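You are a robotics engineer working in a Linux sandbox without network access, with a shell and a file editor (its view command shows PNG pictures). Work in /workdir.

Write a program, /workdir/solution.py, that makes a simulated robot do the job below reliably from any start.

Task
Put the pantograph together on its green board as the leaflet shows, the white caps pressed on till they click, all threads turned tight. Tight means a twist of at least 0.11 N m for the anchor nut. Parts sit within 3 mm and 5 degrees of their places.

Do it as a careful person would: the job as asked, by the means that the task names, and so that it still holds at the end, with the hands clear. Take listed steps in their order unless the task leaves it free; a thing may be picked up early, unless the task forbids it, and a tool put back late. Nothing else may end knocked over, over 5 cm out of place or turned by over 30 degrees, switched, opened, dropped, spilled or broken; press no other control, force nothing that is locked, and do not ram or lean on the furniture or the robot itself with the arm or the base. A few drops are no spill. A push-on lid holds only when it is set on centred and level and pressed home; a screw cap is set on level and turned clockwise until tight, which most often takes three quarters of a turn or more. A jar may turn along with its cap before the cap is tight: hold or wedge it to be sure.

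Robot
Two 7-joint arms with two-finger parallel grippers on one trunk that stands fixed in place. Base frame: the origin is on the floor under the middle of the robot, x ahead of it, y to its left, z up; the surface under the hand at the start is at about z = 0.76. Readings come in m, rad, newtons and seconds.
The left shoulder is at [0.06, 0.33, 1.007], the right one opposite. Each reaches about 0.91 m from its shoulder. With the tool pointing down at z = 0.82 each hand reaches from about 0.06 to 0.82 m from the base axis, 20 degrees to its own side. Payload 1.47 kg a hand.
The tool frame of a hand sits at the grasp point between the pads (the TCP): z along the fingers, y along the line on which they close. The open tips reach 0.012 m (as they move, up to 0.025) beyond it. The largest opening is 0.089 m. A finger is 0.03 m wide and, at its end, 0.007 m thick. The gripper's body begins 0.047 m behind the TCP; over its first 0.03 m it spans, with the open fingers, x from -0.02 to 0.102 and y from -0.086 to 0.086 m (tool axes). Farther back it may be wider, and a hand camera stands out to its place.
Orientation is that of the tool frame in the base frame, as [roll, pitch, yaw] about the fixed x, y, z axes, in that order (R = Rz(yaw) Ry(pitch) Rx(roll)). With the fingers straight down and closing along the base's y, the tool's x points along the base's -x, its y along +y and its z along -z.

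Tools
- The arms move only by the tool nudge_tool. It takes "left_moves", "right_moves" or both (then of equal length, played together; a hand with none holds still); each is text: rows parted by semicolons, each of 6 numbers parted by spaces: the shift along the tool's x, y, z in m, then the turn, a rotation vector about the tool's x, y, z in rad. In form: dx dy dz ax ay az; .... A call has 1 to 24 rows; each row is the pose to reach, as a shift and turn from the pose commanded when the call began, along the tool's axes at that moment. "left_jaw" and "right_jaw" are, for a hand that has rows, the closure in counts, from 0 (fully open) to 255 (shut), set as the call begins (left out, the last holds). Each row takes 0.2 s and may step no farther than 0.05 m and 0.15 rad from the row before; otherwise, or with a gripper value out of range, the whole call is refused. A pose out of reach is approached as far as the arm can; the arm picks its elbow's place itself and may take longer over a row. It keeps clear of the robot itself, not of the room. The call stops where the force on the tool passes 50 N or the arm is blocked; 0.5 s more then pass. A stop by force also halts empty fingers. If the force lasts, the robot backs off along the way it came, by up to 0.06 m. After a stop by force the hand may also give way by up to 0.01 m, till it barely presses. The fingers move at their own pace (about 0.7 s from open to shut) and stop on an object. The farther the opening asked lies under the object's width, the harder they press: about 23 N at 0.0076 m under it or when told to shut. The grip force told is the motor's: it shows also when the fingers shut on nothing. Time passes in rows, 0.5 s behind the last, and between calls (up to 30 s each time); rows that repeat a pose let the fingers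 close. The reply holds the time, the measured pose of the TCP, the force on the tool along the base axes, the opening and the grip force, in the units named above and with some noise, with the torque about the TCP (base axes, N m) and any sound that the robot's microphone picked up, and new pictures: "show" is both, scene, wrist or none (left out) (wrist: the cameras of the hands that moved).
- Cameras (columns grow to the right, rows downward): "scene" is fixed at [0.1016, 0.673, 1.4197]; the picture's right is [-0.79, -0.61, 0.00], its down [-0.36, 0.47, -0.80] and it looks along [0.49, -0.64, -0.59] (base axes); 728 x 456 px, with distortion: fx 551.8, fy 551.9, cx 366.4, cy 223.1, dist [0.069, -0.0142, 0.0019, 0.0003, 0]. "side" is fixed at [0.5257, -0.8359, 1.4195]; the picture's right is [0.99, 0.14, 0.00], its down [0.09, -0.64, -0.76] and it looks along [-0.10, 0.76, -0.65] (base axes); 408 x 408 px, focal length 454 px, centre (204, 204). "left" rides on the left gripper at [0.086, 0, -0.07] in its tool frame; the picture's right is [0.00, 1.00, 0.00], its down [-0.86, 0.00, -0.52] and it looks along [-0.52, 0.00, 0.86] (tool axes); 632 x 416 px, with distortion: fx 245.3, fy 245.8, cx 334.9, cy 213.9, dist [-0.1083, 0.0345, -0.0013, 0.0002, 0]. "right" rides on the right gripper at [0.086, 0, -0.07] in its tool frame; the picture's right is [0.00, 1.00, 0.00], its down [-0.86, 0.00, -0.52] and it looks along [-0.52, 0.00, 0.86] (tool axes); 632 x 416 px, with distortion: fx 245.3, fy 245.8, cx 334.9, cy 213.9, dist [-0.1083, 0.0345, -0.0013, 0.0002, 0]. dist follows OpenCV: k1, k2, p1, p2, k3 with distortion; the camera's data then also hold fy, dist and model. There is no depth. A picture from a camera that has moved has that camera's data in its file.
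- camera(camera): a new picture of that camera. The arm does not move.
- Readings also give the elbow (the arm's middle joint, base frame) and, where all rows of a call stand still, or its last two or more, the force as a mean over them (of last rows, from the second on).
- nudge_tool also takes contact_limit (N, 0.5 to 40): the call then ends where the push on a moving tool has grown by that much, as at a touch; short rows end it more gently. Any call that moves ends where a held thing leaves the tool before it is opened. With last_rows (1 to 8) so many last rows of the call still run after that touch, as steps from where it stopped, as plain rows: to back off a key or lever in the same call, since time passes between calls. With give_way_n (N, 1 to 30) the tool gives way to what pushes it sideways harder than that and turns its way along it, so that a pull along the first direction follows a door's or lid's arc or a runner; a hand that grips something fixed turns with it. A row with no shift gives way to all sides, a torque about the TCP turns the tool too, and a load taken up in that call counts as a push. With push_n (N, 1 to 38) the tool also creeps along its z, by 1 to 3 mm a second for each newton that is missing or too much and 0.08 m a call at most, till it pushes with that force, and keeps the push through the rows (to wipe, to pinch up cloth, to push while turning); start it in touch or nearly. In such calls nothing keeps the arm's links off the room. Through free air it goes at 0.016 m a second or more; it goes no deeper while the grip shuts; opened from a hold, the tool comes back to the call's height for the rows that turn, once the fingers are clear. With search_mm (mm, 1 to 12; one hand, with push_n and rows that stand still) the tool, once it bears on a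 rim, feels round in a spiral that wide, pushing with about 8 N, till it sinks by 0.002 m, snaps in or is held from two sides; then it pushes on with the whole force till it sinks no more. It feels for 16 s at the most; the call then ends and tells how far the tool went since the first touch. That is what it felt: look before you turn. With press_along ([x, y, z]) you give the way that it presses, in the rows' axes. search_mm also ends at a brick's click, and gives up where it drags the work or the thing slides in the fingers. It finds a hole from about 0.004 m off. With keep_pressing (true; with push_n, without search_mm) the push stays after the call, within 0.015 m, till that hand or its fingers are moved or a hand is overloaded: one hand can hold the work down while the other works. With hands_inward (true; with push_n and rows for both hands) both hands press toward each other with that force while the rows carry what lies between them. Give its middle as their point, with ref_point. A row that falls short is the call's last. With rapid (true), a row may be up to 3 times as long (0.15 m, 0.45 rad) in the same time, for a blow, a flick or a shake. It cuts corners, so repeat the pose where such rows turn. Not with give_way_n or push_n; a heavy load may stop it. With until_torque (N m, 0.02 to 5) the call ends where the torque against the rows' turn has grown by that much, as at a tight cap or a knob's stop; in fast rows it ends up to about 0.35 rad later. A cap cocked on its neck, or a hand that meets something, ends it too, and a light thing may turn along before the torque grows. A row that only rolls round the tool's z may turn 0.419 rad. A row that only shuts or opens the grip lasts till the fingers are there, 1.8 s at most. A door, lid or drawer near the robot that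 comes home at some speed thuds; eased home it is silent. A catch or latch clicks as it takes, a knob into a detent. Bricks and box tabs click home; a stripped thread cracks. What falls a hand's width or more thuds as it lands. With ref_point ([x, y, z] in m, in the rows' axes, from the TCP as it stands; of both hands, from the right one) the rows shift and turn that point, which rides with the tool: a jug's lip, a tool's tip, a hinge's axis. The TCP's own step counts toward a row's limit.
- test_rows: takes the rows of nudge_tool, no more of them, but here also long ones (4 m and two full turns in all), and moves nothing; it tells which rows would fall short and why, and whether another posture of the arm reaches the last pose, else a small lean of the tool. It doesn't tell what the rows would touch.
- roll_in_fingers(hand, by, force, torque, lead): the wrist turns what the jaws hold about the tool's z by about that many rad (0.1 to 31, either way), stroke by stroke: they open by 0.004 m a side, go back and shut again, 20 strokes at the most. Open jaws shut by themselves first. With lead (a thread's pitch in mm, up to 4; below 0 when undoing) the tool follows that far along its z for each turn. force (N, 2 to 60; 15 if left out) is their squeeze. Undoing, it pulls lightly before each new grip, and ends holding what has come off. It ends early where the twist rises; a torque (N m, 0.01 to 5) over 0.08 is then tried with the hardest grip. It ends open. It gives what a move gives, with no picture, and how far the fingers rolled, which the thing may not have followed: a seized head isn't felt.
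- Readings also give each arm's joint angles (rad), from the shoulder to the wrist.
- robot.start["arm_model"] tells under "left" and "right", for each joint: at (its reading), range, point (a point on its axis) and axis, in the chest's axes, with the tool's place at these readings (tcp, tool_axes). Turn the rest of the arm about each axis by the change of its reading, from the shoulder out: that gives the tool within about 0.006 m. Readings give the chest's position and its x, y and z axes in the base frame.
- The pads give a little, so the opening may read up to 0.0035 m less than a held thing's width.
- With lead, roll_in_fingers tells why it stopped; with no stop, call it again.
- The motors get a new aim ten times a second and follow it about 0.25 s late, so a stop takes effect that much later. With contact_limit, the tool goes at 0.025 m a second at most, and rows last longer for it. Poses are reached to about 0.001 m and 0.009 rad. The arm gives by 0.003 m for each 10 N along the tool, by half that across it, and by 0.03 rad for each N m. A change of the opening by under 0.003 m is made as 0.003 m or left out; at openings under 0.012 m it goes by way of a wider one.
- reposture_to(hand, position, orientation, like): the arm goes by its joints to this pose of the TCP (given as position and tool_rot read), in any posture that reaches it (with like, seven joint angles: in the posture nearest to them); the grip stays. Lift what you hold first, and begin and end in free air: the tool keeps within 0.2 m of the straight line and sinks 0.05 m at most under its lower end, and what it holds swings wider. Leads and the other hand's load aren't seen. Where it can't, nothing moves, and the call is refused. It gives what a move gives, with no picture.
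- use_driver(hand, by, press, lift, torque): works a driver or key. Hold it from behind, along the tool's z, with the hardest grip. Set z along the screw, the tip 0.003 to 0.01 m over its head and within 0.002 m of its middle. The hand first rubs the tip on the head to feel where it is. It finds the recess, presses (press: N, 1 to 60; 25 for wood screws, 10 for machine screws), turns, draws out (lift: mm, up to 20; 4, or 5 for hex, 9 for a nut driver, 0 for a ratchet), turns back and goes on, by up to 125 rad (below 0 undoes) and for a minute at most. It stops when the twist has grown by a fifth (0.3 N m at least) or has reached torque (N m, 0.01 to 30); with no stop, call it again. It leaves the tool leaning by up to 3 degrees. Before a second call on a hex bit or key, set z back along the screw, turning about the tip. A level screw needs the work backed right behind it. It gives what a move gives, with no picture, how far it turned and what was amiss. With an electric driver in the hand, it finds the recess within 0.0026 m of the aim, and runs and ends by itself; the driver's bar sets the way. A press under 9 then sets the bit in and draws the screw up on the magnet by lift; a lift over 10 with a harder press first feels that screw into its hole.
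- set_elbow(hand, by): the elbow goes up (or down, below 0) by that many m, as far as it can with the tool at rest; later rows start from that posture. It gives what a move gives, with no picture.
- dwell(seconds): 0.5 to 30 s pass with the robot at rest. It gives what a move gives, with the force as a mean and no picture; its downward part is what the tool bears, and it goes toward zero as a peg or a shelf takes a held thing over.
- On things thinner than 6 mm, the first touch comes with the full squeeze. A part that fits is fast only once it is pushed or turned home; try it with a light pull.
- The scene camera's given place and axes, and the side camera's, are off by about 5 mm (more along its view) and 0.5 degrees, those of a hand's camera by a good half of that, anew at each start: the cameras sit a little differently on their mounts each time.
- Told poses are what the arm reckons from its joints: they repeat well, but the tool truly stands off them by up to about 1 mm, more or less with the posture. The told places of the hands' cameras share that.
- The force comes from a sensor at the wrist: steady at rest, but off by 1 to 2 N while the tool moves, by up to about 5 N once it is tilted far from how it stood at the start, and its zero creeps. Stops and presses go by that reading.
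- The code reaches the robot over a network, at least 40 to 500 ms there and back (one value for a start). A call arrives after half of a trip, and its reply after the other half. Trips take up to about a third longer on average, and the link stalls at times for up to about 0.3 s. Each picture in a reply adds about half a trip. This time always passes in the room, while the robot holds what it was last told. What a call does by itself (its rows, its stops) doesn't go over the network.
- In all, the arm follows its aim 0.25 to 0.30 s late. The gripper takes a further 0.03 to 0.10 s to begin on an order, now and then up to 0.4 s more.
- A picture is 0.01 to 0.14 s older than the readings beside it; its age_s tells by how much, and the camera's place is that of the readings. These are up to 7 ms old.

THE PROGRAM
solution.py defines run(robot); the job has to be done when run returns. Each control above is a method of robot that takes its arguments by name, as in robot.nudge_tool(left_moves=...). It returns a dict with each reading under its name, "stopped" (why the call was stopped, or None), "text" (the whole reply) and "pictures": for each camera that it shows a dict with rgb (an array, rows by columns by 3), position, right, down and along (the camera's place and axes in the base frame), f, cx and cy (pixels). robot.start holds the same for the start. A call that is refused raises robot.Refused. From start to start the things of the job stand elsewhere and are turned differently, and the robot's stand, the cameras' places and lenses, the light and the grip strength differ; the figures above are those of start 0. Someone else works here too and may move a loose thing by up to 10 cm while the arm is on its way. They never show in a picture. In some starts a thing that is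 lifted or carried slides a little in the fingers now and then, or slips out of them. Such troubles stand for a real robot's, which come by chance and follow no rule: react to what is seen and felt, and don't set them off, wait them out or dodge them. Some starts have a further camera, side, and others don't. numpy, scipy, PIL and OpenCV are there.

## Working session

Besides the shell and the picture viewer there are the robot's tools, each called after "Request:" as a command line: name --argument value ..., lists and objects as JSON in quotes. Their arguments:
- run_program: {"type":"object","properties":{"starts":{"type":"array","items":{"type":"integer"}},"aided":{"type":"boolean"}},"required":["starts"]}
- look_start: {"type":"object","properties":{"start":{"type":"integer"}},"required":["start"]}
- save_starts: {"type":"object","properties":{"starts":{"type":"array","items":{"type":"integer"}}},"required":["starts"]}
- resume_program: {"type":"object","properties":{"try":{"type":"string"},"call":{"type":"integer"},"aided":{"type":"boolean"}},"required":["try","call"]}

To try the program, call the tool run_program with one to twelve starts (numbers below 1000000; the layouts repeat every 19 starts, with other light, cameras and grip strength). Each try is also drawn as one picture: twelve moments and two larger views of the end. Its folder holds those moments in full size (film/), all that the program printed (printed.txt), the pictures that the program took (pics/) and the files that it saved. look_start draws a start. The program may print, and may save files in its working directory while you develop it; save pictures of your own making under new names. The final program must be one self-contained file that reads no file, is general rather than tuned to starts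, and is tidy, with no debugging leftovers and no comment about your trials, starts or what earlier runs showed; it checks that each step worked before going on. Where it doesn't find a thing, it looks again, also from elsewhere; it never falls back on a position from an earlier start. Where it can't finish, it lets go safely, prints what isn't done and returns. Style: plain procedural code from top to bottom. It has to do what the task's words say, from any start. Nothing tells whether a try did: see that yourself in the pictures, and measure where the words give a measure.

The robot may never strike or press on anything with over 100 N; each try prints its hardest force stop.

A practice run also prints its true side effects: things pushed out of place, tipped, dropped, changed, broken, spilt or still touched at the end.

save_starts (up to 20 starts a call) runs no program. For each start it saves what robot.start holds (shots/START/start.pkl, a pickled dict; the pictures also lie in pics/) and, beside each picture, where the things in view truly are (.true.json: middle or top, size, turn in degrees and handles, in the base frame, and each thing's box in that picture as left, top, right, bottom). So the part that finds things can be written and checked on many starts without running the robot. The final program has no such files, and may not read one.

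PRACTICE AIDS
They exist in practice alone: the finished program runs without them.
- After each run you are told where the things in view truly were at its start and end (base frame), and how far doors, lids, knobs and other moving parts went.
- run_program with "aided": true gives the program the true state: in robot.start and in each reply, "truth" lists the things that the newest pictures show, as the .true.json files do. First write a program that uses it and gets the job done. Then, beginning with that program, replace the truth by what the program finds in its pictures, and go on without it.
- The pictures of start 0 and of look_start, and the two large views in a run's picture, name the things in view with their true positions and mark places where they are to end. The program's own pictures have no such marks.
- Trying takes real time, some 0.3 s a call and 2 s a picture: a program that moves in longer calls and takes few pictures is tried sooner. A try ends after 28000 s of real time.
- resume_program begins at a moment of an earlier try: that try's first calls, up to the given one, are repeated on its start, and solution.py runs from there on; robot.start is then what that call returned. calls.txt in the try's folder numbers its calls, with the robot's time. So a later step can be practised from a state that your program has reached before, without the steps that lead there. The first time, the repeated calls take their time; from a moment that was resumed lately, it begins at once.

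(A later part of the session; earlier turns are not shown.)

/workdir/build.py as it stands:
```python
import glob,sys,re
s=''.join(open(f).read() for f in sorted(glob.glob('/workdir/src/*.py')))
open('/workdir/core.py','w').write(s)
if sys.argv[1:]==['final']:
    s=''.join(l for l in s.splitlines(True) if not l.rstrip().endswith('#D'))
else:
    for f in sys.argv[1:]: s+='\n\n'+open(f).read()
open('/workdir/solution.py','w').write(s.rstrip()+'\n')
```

Request:
resume_program --try "053_start224" --call 142 --aided true

```text
start 224: the program ran to its end; ended at 849 s after 73 calls; force stops 0; side effects: none; picture: runs/055_start224/film.png
truly, at the start (base frame, m): setting board middle [0.514, 0.076, 0.778], turned -87.0 degrees; pivot foot middle [0.596, -0.304, 0.782], turned -70.0 degrees; pivot foot middle [0.673, -0.149, 0.778], turned 13.0 degrees; pivot foot middle [0.552, -0.252, 0.782], turned -30.0 degrees; tracer foot middle [0.402, -0.255, 0.782], turned -57.0 degrees; long arm middle [0.514, 0.449, 0.776], turned -3.0 degrees; long arm middle [0.512, 0.399, 0.776], turned -3.0 degrees; short arm middle [0.51, 0.349, 0.776], turned -3.0 degrees; short arm middle [0.507, 0.299, 0.776], turned -3.0 degrees; lead holder middle [0.5, -0.294, 0.773], turned 145.0 degrees; ring weight middle [0.401, -0.315, 0.771], turned -159.0 degrees; pivot cap middle [0.575, -0.176, 0.772], turned 26.0 degrees; pivot cap middle [0.413, -0.111, 0.769], turned -80.0 degrees; pivot cap middle [0.415, -0.2, 0.772], turned -58.0 degrees; pivot cap middle [0.659, -0.204, 0.772], turned -141.0 degrees; anchor nut middle [0.468, -0.185, 0.772], turned -147.0 degrees
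truly, at the end (base frame, m): setting board middle [0.514, 0.076, 0.778], turned -87.0 degrees; pivot foot middle [0.597, 0.08, 0.783], turned -42.0 degrees; pivot foot middle [0.746, -0.21, 0.776], turned 38.0 degrees; pivot foot middle [0.513, 0.14, 0.783], turned -144.0 degrees; tracer foot middle [0.402, -0.255, 0.782], turned -57.0 degrees; long arm middle [0.514, 0.449, 0.776], turned -3.0 degrees; long arm middle [0.512, 0.399, 0.776], turned -3.0 degrees; short arm middle [0.51, 0.349, 0.776], turned -3.0 degrees; short arm middle [0.507, 0.299, 0.776], turned -3.0 degrees; lead holder middle [0.5, -0.294, 0.773], turned 145.0 degrees; ring weight middle [0.401, -0.315, 0.771], turned -159.0 degrees; pivot cap middle [0.575, -0.176, 0.772], turned 26.0 degrees; pivot cap middle [0.413, -0.111, 0.769], turned -80.0 degrees; pivot cap middle [0.415, -0.2, 0.772], turned -58.0 degrees; pivot cap middle [0.659, -0.204, 0.772], turned -141.0 degrees; anchor nut middle [0.468, -0.185, 0.772], turned -147.0 degrees
Not done: foot right, foot tracer, arm 1, arm 2, arm 3, arm 4, cap left, cap top, cap right, cap tracer, nut, holder, ring.
cpu 60 wall 187 sim 848.5 pictures 41 calls 73
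```

```bash
cd /workdir && grep "SLID\|inspect\|SET\|PLAN\|^!!\|check" runs/055_start224/notes.txt | cut -c1-220 | head -50; cat runs/055_start224/printed.txt | cut -c1-200 | head -30
```

```text
inspect foot 0.86 [0.515 0.14 0.779] 95.20 [0.13 0.11 0.13] #19 c21
SET DOWN foot left right 2.16 [0.0 0.0 22.9] 54.79 [0.528 0.096 0.783] 25.21 3.09 #19 c21
inspect foot 1.02 [0.527 0.095 0.779] 0.79 [0.11 0.11 0.11] #24 c38
PLAN foot left right 0.59 [0.0 0.0 22.9] 0.00 45.00 0.43 724.70 #24 c38
check foot left [[-0.6 -0.5 -0.6] [-0.6 -0.5 -0.6]] 1.56 0.64 0.56 #31 c53
inspect foot 0.96 [0.596 -0.305 0.774] 1.53 [0.13 0.13 0.13] #34 c57
PLAN foot top right 0.75 [9.5 0.0 23.9] 0.00 30.00 0.00 794.40 #34 c57
check foot top [[-0.2 -0.5 -0.6] [-0.2 -0.5 -0.6]] 2.73 0.62 0.67 #41 c71
!! Not done: foot right, foot tracer, arm 1, arm 2, arm 3, arm 4, cap left, cap top, cap right, cap tracer, nut, holder, ring. #41 c73
!! cpu 60 wall 187 sim 848.50 pictures 41 calls 73 #41 c73
Not done: foot right, foot tracer, arm 1, arm 2, arm 3, arm 4, cap left, cap top, cap right, cap tracer, nut, holder, ring.
cpu 60 wall 187 sim 848.5 pictures 41 calls 73
```

View /workdir/runs/055_start224/film.png

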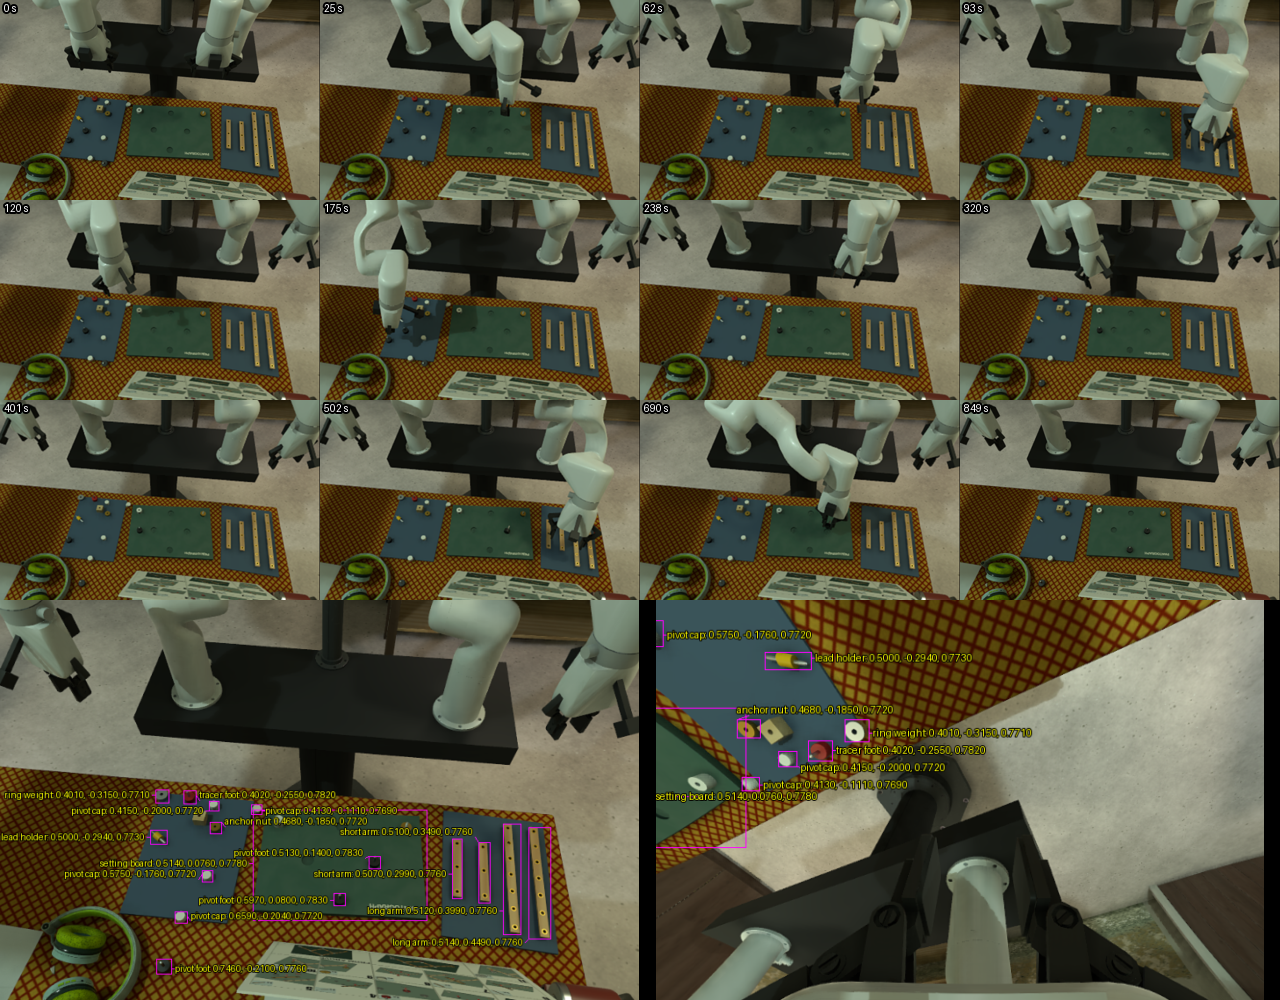

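```bash
cd /workdir && cp -r src src_055 && python3 unused.py; python3 build.py final && grep -n "#D\|note(\|keep(\|truth\|pickle\|open(" solution.py | head; wc solution.py; sed -n 1,520p solution.py
```

```text
unused run
  no doc run
2080 lines; longest [(118, 1977), (119, 525), (119, 1171), (119, 1197), (120, 295), (120, 767), (120, 1342), (120, 1357)]
{'arm', 'views', 'cleats', 'table', 'robot', 'aim', 'shunned', 'phantoms', 'tint', 'surveys', 'reply', 'mount', 'held', 'done', 'home', 'working', 'loose', 'clicked', 'setbacks', 'tare', 'board'}
 2080 13546 99983 solution.py
"""Put the pantograph together on its board, in the order of the leaflet.

Each hand first calibrates its camera on the board. Every part is then looked for,
stood upright if need be, carried to its place, fitted by sight and touch, and checked.
Lengths are in metres and angles in radians, in the robot's base frame.
"""
from functools import lru_cache
from itertools import product

import cv2
import numpy as np
from scipy import ndimage
from scipy.spatial.transform import Rotation

MM = 0.001
UP = np.array([0.0, 0.0, 1.0])
HANDS = ("left", "right")
OTHER = {"left": "right", "right": "left"}

# The board, in its own frame: the origin in the middle of its top, x towards the lettering.
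BOARD_HALF = np.array([110, 160]) * MM
BOARD_THICK = 12 * MM
MAT_THICK = 6 * MM
TABLE_Z = 0.76
LEVELS = TABLE_Z + np.array([0, MAT_THICK, BOARD_THICK])
SPOTS = {name: np.array([x, y, 0]) * MM for name, (x, y) in {
    "anchor": (-77, 130), "left": (3, 65), "top": (83, 0),
    "right": (3, -65), "tracer": (-77, 0), "boss": (-77, -130)}.items()}
RECESSES = ("left", "top", "right", "tracer")
RECESS_RADIUS = 11.65 * MM
POST_RADIUS = 11.3 * MM
ANCHOR_HEIGHT = 9.5 * MM
BOSS_HEIGHT = 14.7 * MM
POSTS = {"anchor": [(0, 9 * MM, 11 * MM), (9 * MM, 25 * MM, 2.4 * MM)], "boss": [(0, 14 * MM, 11 * MM)]}

# The leaflet's steps in order: the part, the spots it goes on, and the height of its middle.
STEPS = {"foot left": ("foot", ["left"], 2), "foot top": ("foot", ["top"], 2),
         "foot right": ("foot", ["right"], 2), "foot tracer": ("tracer", ["tracer"], 2),
         "arm 1": ("long", ["anchor", "left", "top"], 11.5), "arm 2": ("short", ["tracer", "right"], 11.5),
         "arm 3": ("long", ["boss", "right", "top"], 16.7), "arm 4": ("short", ["tracer", "left"], 16.7),
         "cap left": ("cap", ["left"], 25.7), "cap top": ("cap", ["top"], 25.7),
         "cap right": ("cap", ["right"], 25.7), "cap tracer": ("cap", ["tracer"], 25.7),
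         "nut": ("nut", ["anchor"], 22.5), "holder": ("holder", ["boss"], 27.1), "ring": ("ring", ["boss"], 40.6)}

# The hand, in the tool frame.
CAMERA_AT = np.array([0.086, 0.0, -0.07])
CAMERA_AXES = np.array([[0, 1, 0], [-0.85599, 0, -0.51699], [-0.51699, 0, 0.85599]])
FULL_OPENING = 0.0888

STATE = {}


class Setback(Exception):
    """A step did not go as planned; the text says how."""


class Shortfall(Setback):
    """A hand did not get to a pose."""


def attempt(action, *arguments):
    """What an action returns, or None if it meets with a setback."""
    try:
        return action(*arguments)
    except STATE["setbacks"] as setback:
        print(setback)
        return None


# ---------------------------------------------------------------- geometry

def dot(a, b):
    return np.einsum("...k,...k->...", a, b)


def cross(a, b):
    return np.stack([a[..., i] * b[..., j] - a[..., j] * b[..., i] for i, j in ((1, 2), (2, 0), (0, 1))], -1)


def length(vectors):
    return np.sqrt(dot(vectors, vectors))


def unit(vectors):
    return vectors / (length(vectors)[..., None] + 1e-12)


def turn(vector):
    return cv2.Rodrigues(np.asarray(vector, float))[0]


def turn_of(matrix):
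    return Rotation.from_matrix(matrix).as_rotvec()


def nearest_turn(matrix):
    u, _, vt = np.linalg.svd(matrix)
    return u @ vt


def swing(a, b):
    """The shortest rotation vector that takes the direction a to b."""
    axis = cross(a, b)
    return unit(axis) * np.arctan2(length(axis), a @ b)


def flat(angle):
    return np.stack([np.cos(angle), np.sin(angle), np.zeros_like(angle, float)], -1)


def bearing(vector):
    return np.arctan2(vector[..., 1], vector[..., 0])


def wrap(angle):
    return (angle + np.pi) % (2 * np.pi) - np.pi


def tool_axes(heading, lean=0.0):
    """Fingers down, camera side towards the heading; a lean swings the fingers that way."""
    return turn(UP * heading) @ turn([0, -lean, 0]) @ np.diag([1.0, -1.0, -1.0])


def compose(outer, inner):
    """A pose is a place and a matrix of axes. This is the inner pose, carried by the outer one."""
    return outer[0] + outer[1] @ inner[0], outer[1] @ inner[1]


def invert(pose):
    return -pose[0] @ pose[1], pose[1].T


def box_corners(box):
    return np.array([[x, y, z] for x in box[0] for y in box[1] for z in box[2]])


def robust_step(rows, wanted, weights, prior_rows, prior_wanted, scale):
    """Reweighted least squares; also returns which equations are met."""
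    step = np.zeros(rows.shape[1])
    for _ in range(4):
        trust = weights ** 2 / (1 + ((wanted - rows @ step) * weights / scale) ** 2)
        normal = (rows.T * trust) @ rows + prior_rows.T @ prior_rows
        step = np.linalg.solve(normal, (rows.T * trust) @ wanted + prior_rows.T @ prior_wanted)
    return step, np.abs(wanted - rows @ step) * weights < 2 * scale


# ---------------------------------------------------------------- the arms

def read_arm(start, hand):
    """An arm's joints and tool in the base frame."""
    model = start["arm_model"][hand]
    chest = np.array(start["chest position"], float)
    axes = np.array(start["chest axes"], float)
    return {"at": np.array(model["at"]), "range": np.array(model["range"]),
            "points": np.array(model["point"]) @ axes + chest,
            "axes": unit(np.array(model["axis"]) @ axes),
            "tcp": np.array(model["tcp"]) @ axes + chest,
            "tool": nearest_turn((np.array(model["tool_axes"]) @ axes).T)}


def forward(hand, joints):
    """The tool's pose, and a point and the axis of each joint."""
    arm = STATE["arm"][hand]
    rotation, shift, points, axes = np.eye(3), np.zeros(3), [], []
    for point, axis, angle in zip(arm["points"], arm["axes"], joints - arm["at"]):
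        points.append(rotation @ point + shift)
        axes.append(rotation @ axis)
        step = turn(axes[-1] * angle)
        rotation, shift = step @ rotation, step @ (shift - points[-1]) + points[-1]
    return rotation @ arm["tcp"] + shift, rotation @ arm["tool"], np.array(points), np.array(axes)


def inverse(hand, place, axes, joints):
    """Joint angles near the given ones for a pose, and by how much it is missed."""
    for _ in range(25):
        tcp, tool, points, spins = forward(hand, joints)
        miss = np.r_[place - tcp, 0.3 * cv2.Rodrigues(axes @ tool.T)[0].ravel()]
        if length(miss) < 2e-4:
            break
        jacobian = np.r_[cross(spins, tcp - points).T, 0.3 * spins.T]
        step = jacobian.T @ np.linalg.solve(jacobian @ jacobian.T + 2e-4 * np.eye(6), miss)
        joints = joints + step * min(1.0, 0.5 / np.abs(step).max())
    return joints, length(miss)


def shoulder(hand):
    return STATE["arm"][hand]["points"][0]


def outward(hand, place):
    return bearing(place - shoulder(hand))


def elbow_up(hand, place, axes):
    """The joint angles for a pose with the elbow up, and by how much the pose is missed."""
    heading, side = outward(hand, place - 0.25 * axes[:, 2]), STATE["arm"][hand]["axes"][0][2]
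    seed = np.array([side * heading, 0.4, 0, 1.6, 0, 1.1, -side * wrap(bearing(axes[:, 0]) - heading)])
    joints, miss = inverse(hand, place, axes, seed)
    return np.r_[joints[:6], wrap(joints[6])], miss


def strain(hand, place, axes):
    """How near the arm is at a pose to an end stop, a straight elbow or a straight wrist: 0 at ease, 1 too near."""
    (joints, miss), (low, high) = elbow_up(hand, place, axes), STATE["arm"][hand]["range"].T
    room = min((joints - low).min() - 0.12, (high - joints).min() - 0.12,
               joints[3] - 0.62, joints[5] - 0.2, 2.5 - abs(joints[6]))
    return np.clip(1 - room / 0.2, 0, 1) if miss < MM else 1


def reading(hand, name):
    return np.array(STATE["reply"][f"{hand}_{name}"], float)


def tool_pose(hand):
    return reading(hand, "position"), Rotation.from_euler("xyz", reading(hand, "tool_rot")).as_matrix()


def opening(hand):
    return float(reading(hand, "grip_width"))


def closed_on(hand, width):
    """Whether the fingers stand as they do on a thing of this width, with their pads giving a little."""
    return abs(opening(hand) - width + MM) < 3.5 * MM


def jaw_counts(width):
    widths = [0.0, 0.0076, 0.016, 0.0229, 0.0328, 0.0441, 0.0668, FULL_OPENING]
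    return int(round(np.interp(width, widths, [255, 230, 210, 190, 160, 128, 64, 0])))


def tip_reach(width):
    """How far the fingertips stand beyond the TCP; they move on an arc."""
    return np.sqrt(0.055 ** 2 - (0.03547 - (FULL_OPENING - width) / 2) ** 2) - 0.03004


def forget_aim(hand, count=1):
    STATE["aim"][hand] = (*tool_pose(hand), count)


def send(hand, poses, width=None, **options):
    """One call through a list of poses. The commanded pose, which the rows start from,
    is not told, so it is kept as a running mean of where the tool lands when it is free."""
    start, frame, count = STATE["aim"][hand]
    rows = [np.r_[(place - start) @ frame, turn_of(frame.T @ axes)] for place, axes in poses]
    options[f"{hand}_moves"] = "; ".join(" ".join(f"{v:.5f}" for v in row) for row in rows)
    if width is not None:
        options[f"{hand}_jaw"] = jaw_counts(width)
    reply = STATE["reply"] = STATE["robot"].nudge_tool(**options)
    heard = str(reply.get("heard"))
    STATE["clicked"] = (STATE["clicked"] or "snap" in heard or "click" in heard) and "pop" not in heard
    (place, axes), (landed, landed_axes) = poses[-1], tool_pose(hand)
    off, twist = landed - place, turn_of(landed_axes @ axes.T)
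    free = length(reading(hand, "wrist_force") - STATE["tare"][hand]) < 2.5
    if "push_n" in options or count == 0:
        forget_aim(hand, int(free and length(rows[-1][:3]) > 0.02))
    elif reply["stopped"]:
        forget_aim(hand)
    elif (length(off) > 12 * MM or length(twist) > 0.08) and (free or "contact_limit" not in options):
        forget_aim(hand)
        raise Shortfall(f"the {hand} hand fell short of a pose")
    else:
        moved, turned = free and length(rows[-1][:3]) > 3 * MM, free and length(rows[-1][3:]) > 0.03
        gain = 1 / (count + 1)
        STATE["aim"][hand] = (place + off * gain * moved, turn(twist * gain * turned) @ axes,
                              min(count + moved, 7))
    if STATE["held"] and ("held thing" in (reply["stopped"] or "") or not closed_on(hand, STATE["held"]["width"])):
        STATE["held"] = None
        raise Setback(f"a part slipped out of the {hand} hand")
    if reply["stopped"] and "contact_limit" not in options:
        raise Setback(f"the {hand} hand was stopped: {reply['stopped']}")
    return reply


def path_to(hand, place, axes, step=0.04):
    """Poses on a straight line; the wrist rolls the way that keeps off its end stop."""
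    start, frame, _ = STATE["aim"][hand]
    tip = swing(frame[:, 2], axes[:, 2])
    roll = turn_of((turn(tip) @ frame).T @ axes)[2]

    def between(share):
        return start + (place - start) * share, turn(tip * share) @ frame @ turn(UP * roll * share)

    if length(place - start) > 0.03 or abs(roll) > 0.2:
        joints = reading(hand, "joint angles")
        for share in np.linspace(0.2, 1, 5):
            joints = inverse(hand, *between(share), joints)[0]
        _, tool, _, spins = forward(hand, joints)
        roll += (wrap(joints[6]) - joints[6]) * np.sign(spins[6] @ tool[:, 2])
    count = int(max(length(place - start) / step, np.hypot(length(tip), roll) / 0.14)) + 1
    return [between((k + 1) / count) for k in range(count)]


def follow(hand, poses, width=None, rest=0, **options):
    """Go through any number of poses and rest for so many rows at the last. A picture, if asked for, is taken there."""
    poses = poses + poses[-1:] * rest
    while True:
        batch, poses = poses[:22], poses[22:]
        reply = send(hand, batch, width, **{k: v for k, v in options.items() if k != "show" or not poses})
        if reply["stopped"] or not poses:
            return reply


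def move(hand, place, axes=None, step=0.04, **options):
    """A straight move that must not meet anything, unless it is given a contact limit."""
    axes = STATE["aim"][hand][1] if axes is None else axes
    return follow(hand, path_to(hand, place, axes, step), **options)


def rise(hand, by, **options):
    return move(hand, STATE["aim"][hand][0] + UP * by, step=0.008, **options)


def feel_down(hand, place, axes, force, step=2 * MM, above=UP):
    """Go straight down on a place until the tool is there or is pushed back. Tells whether it was."""
    heights = np.arange(0, max((STATE["aim"][hand][0] - place) @ above, step) - step / 2, step)[::-1]
    poses = [(place + above * height, axes) for height in heights]
    return bool(follow(hand, poses, rest=2, contact_limit=force)["stopped"])


def hold_still(hand, rows=2, width=None, **options):
    return send(hand, [STATE["aim"][hand][:2]] * rows, width, **options)


def tare(hand):
    """Take the force of a hand at rest in free air as its zero."""
    STATE["tare"][hand] = reading(hand, "wrist_force")


# ---------------------------------------------------------------- pictures

def finger_boxes(width):
    """Boxes round the fingers and their links, in the tool frame."""
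    half, tip = width / 2, tip_reach(width)
    right = [((-0.015, 0.015), (half, half + 0.007), (tip - 0.04, tip)),
             ((-0.009, 0.009), (half, half + 0.012), (tip - 0.04, tip - 0.004)),
             ((-0.017, 0.017), (half - 0.002, half + 0.022), (tip - 0.065, tip - 0.033)),
             ((-0.017, 0.017), (0.012, half * 0.6 + 0.06), (-0.08, tip - 0.05))]
    return right + [(x, (-y[1], -y[0]), z) for x, y, z in right]


def make_view(picture, hand=None, width=FULL_OPENING):
    """A picture with its camera; for a hand's camera also the tool's pose and the fingers' mask."""
    rgb = picture["rgb"].astype(np.float32)
    view = {"hand": hand, "rgb": cv2.GaussianBlur(rgb, (0, 0), 0.7),
            "focal": np.array([picture["f"], picture.get("fy", picture["f"])]),
            "centre": np.array([picture["cx"], picture["cy"]]),
            "dist": np.array(picture.get("dist", np.zeros(5)), float),
            "told": (np.array(picture["position"], float),
                     nearest_turn(np.array([picture[k] for k in ("right", "down", "along")], float))),
            "width": width}
    view["place"], view["axes"] = view["told"]
    view["clear"] = np.ones(rgb.shape[:2], np.uint8)
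    if hand:
        view["tool_axes"] = view["axes"].T @ CAMERA_AXES
        view["tool"] = view["place"] - view["tool_axes"] @ CAMERA_AT
        apply_mount(view)
    return view


def apply_mount(view):
    """Correct a hand's camera by the measured error of its mount."""
    mount, (place, axes) = STATE["mount"][view["hand"]], view["told"]
    view["place"], view["axes"] = place + mount[:3] @ axes, turn(-mount[3:]) @ axes
    view["clear"] = np.ones_like(view["clear"])
    for box in finger_boxes(view["width"]) + [((-0.03, 0.037), (-0.06, 0.06), (-0.075, -0.047))]:
        corners = box_corners(box)
        edges = np.linspace(corners[:, None], corners[None], 5).reshape(-1, 3)
        pixels, ahead = project(view, view["tool"] + edges @ view["tool_axes"].T)
        cv2.fillConvexPoly(view["clear"], cv2.convexHull(pixels[ahead].round().astype(np.int32)), 0)
    view["clear"] = cv2.erode(view["clear"], np.ones((3, 3), np.uint8))


def project(view, points):
    """Pixels of points, and which of the points lie in the lens's field."""
    local = (points - view["place"]) @ view["axes"].T
    depth = np.maximum(local[..., 2], 1e-3)
    x, y = np.clip(local[..., 0] / depth, -3, 3), np.clip(local[..., 1] / depth, -3, 3)
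    k1, k2, p1, p2, k3 = view["dist"]
    r2 = x * x + y * y
    gain = 1 + r2 * (k1 + r2 * (k2 + r2 * k3))
    pixels = np.stack([x * gain + 2 * p1 * x * y + p2 * (r2 + 2 * x * x),
                       y * gain + 2 * p2 * x * y + p1 * (r2 + 2 * y * y)], -1)
    return pixels * view["focal"] + view["centre"], (local[..., 2] > 0.01) & (r2 < 4)


def sample(image, pixels, method=cv2.INTER_LINEAR):
    """The image's values at any array of pixels; zero outside."""
    count = pixels.size // 2
    grid = np.zeros((-(-max(count, 1) // 1024) * 1024, 2), np.float32)
    grid[:count] = pixels.reshape(-1, 2)
    values = cv2.remap(image, grid.reshape(-1, 1024, 2), None, method)
    return values.reshape(-1, *image.shape[2:])[:count].reshape(*pixels.shape[:-1], *image.shape[2:])


def seen_at(view, image, points):
    """The image's values at points of the room, and which points the camera has in sight."""
    pixels, ahead = project(view, points)
    return sample(image, pixels), ahead & (sample(view["clear"], pixels, cv2.INTER_NEAREST) > 0)


def plane_grid(middle, half, z, cell):
    xs, ys = (np.arange(m - h, m + h, cell) for m, h in zip(middle[:2], np.broadcast_to(half, 2)))
    return np.stack([*np.meshgrid(xs, ys, indexing="ij"), np.full((len(xs), len(ys)), z)], -1)


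def across_contour(view, points, tangents, outwards, reach):
    """Search lines across a contour, in half-pixel steps. Returns their pixels, the direction
    in the room that they follow, the size of a pixel there, and which lines are in sight."""
    normals = unit(cross(tangents, points - view["place"]))
    normals *= np.where(dot(normals, outwards) < 0, -1, 1)[..., None]
    pixels, ahead = project(view, points)
    step = project(view, points + normals * 0.1 * MM)[0] - pixels
    size = 0.1 * MM / (length(step) + 1e-9)
    lines = pixels[..., None, :] + unit(step)[..., None, :] * np.arange(-reach, reach + 0.1, 0.5)[:, None]
    middle = 2 * reach
    clear = sample(view["clear"], lines[..., [middle - 4, middle, middle + 4], :], cv2.INTER_NEAREST)
    return lines, normals, size, ahead & clear.all(-1)


def peak(scores):
    """Where each row of scores is highest, in pixels from its middle, and how high."""
    index = scores[..., 1:-1].argmax(-1)[..., None] + 1
    before, top, after = (np.take_along_axis(scores, index + k, -1)[..., 0] for k in (-1, 0, 1))
    fine = np.clip(0.5 * (before - after) / np.minimum(before - 2 * top + after, -1e-6), -1, 1)
    return (index[..., 0] + fine - (scores.shape[-1] - 1) / 2) / 2, top


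def find_edges(view, contour, reach):
    """Match a contour to the picture. Each of its points names the colour step it shows, from
    inside to outside. Returns points, normals, offsets along them, pixel sizes and which count."""
    points, tangents, outwards, colours = contour
    lines, normals, size, in_sight = across_contour(view, points, tangents, outwards, reach + 1)
    values = np.einsum("nkc,nc->nk", sample(view["rgb"], lines, cv2.INTER_CUBIC), colours)
    offset, strength = peak(values[:, 2:] - values[:, :-2])
    keep = in_sight & (size < 1.6 * MM)
    found = (strength > 3) & (np.abs(offset) < reach)
    return points[keep], normals[keep], (offset * size)[keep], size[keep], found[keep]


def circle_contour(centre, radius, colour, count=28):
    out = flat(np.linspace(0, 2 * np.pi, count, endpoint=False))
    return centre + radius * out, cross(UP, out), out, np.tile(colour, (count, 1))


def line_contour(a, b, out, colour, count):
    points = np.linspace(a, b, count)
    return points, *(np.tile(v, (count, 1)) for v in (unit(b - a), out, colour))


def join(contours):
    return tuple(np.concatenate(column) for column in zip(*contours))


def only(contour, keep):
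    return tuple(column[keep] for column in contour)


def placed(contour, origin, axes):
    points, tangents, outwards, colours = contour
    return origin + points @ axes.T, tangents @ axes.T, outwards @ axes.T, colours


def last_view(hand):
    return make_view(STATE["reply"]["pictures"][hand], hand, opening(hand))


def look(hand):
    """Come to rest and take a picture with this hand's camera."""
    hold_still(hand, 3, show="wrist")
    return last_view(hand)


# ---------------------------------------------------------------- colours

# Ranges of log(red / green), log(blue / green), log(blue / red) and log(green), each taken
# against the colour of the board, so that the light and the camera's cast drop out.
ANY = (-9, 9)
PALETTE = {"mat": ((-0.15, 0.22), (0.12, 0.6), (0.04, 9), ANY),
           "board": ((-0.2, 0.15), (-0.25, 0.1), ANY, ANY),
           "grey": ((0.15, 0.48), (-0.08, 0.35), (-0.42, 0.03), ANY),
           "black": ((0.15, 0.48), (-0.08, 0.35), (-0.42, 0.03), (-9, 0.2)),
           "white": ((0.15, 0.48), (-0.08, 0.35), (-0.42, 0.05), (0.05, 9)),
           "red": ((0.62, 9), (-0.15, 0.4), ANY, ANY),
           "yellow": ((0.28, 0.68), (-9, -0.33), ANY, ANY),
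           "brass": ((0.28, 1.1), (-9, -0.33), ANY, ANY),
           "lattice": ((0.72, 9), (-9, -0.3), ANY, ANY),
           "wood": ((0.42, 0.68), (-0.55, -0.1), ANY, ANY)}
COLOUR_OF = {"foot": "black", "tracer": "red", "cap": "white", "ring": "white", "nut": "brass",
             "holder": "brass", "long": "wood", "short": "wood"}


def near_lines(view, redness):
    """The share of thin red lines round each pixel. They alone tell the yellow cloth from brass."""
    pixel = (view["place"][2] - TABLE_Z) / view["focal"][0]
    redness = cv2.GaussianBlur(redness, (0, 0), 0.5 * MM / pixel)
    ridges = cv2.morphologyEx(redness, cv2.MORPH_TOPHAT, disc(max(3 * MM / pixel, 2.3)).astype(np.uint8))
    return cv2.GaussianBlur(np.clip((ridges - 0.12) / 0.1, 0, 1), (0, 0), 2 * MM / pixel)


def colour_map(view, colour):
    """How well each pixel of a hand camera's view has that colour, from 0 to 1."""
    if colour not in view:
        red, green, blue = cv2.split(np.log(view["rgb"] + 6) - STATE["tint"][view["hand"]])
        inside = [np.minimum(value - low, high - value) * sharpness for value, (low, high), sharpness
                  in zip((red - green, blue - green, blue - red, green), PALETTE[colour], (14, 14, 14, 5))]
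        if colour == "brass":
            inside.append(0.5 - 5 * near_lines(view, red - green))
        view[colour] = cv2.convertScaleAbs(np.clip(np.min(inside, 0) + 0.5, 0, 1), alpha=255)
    return view[colour] / np.float32(255)


def colour_votes(views, colour, points):
    """The mean of a colour at points of the room, over the views that have them in sight."""
    total, count = 0.0, 0.3
    for view in views:
        value, in_sight = seen_at(view, colour_map(view, colour), points)
        total, count = total + value * in_sight, count + in_sight
    return (total / count).astype(np.float32)
```

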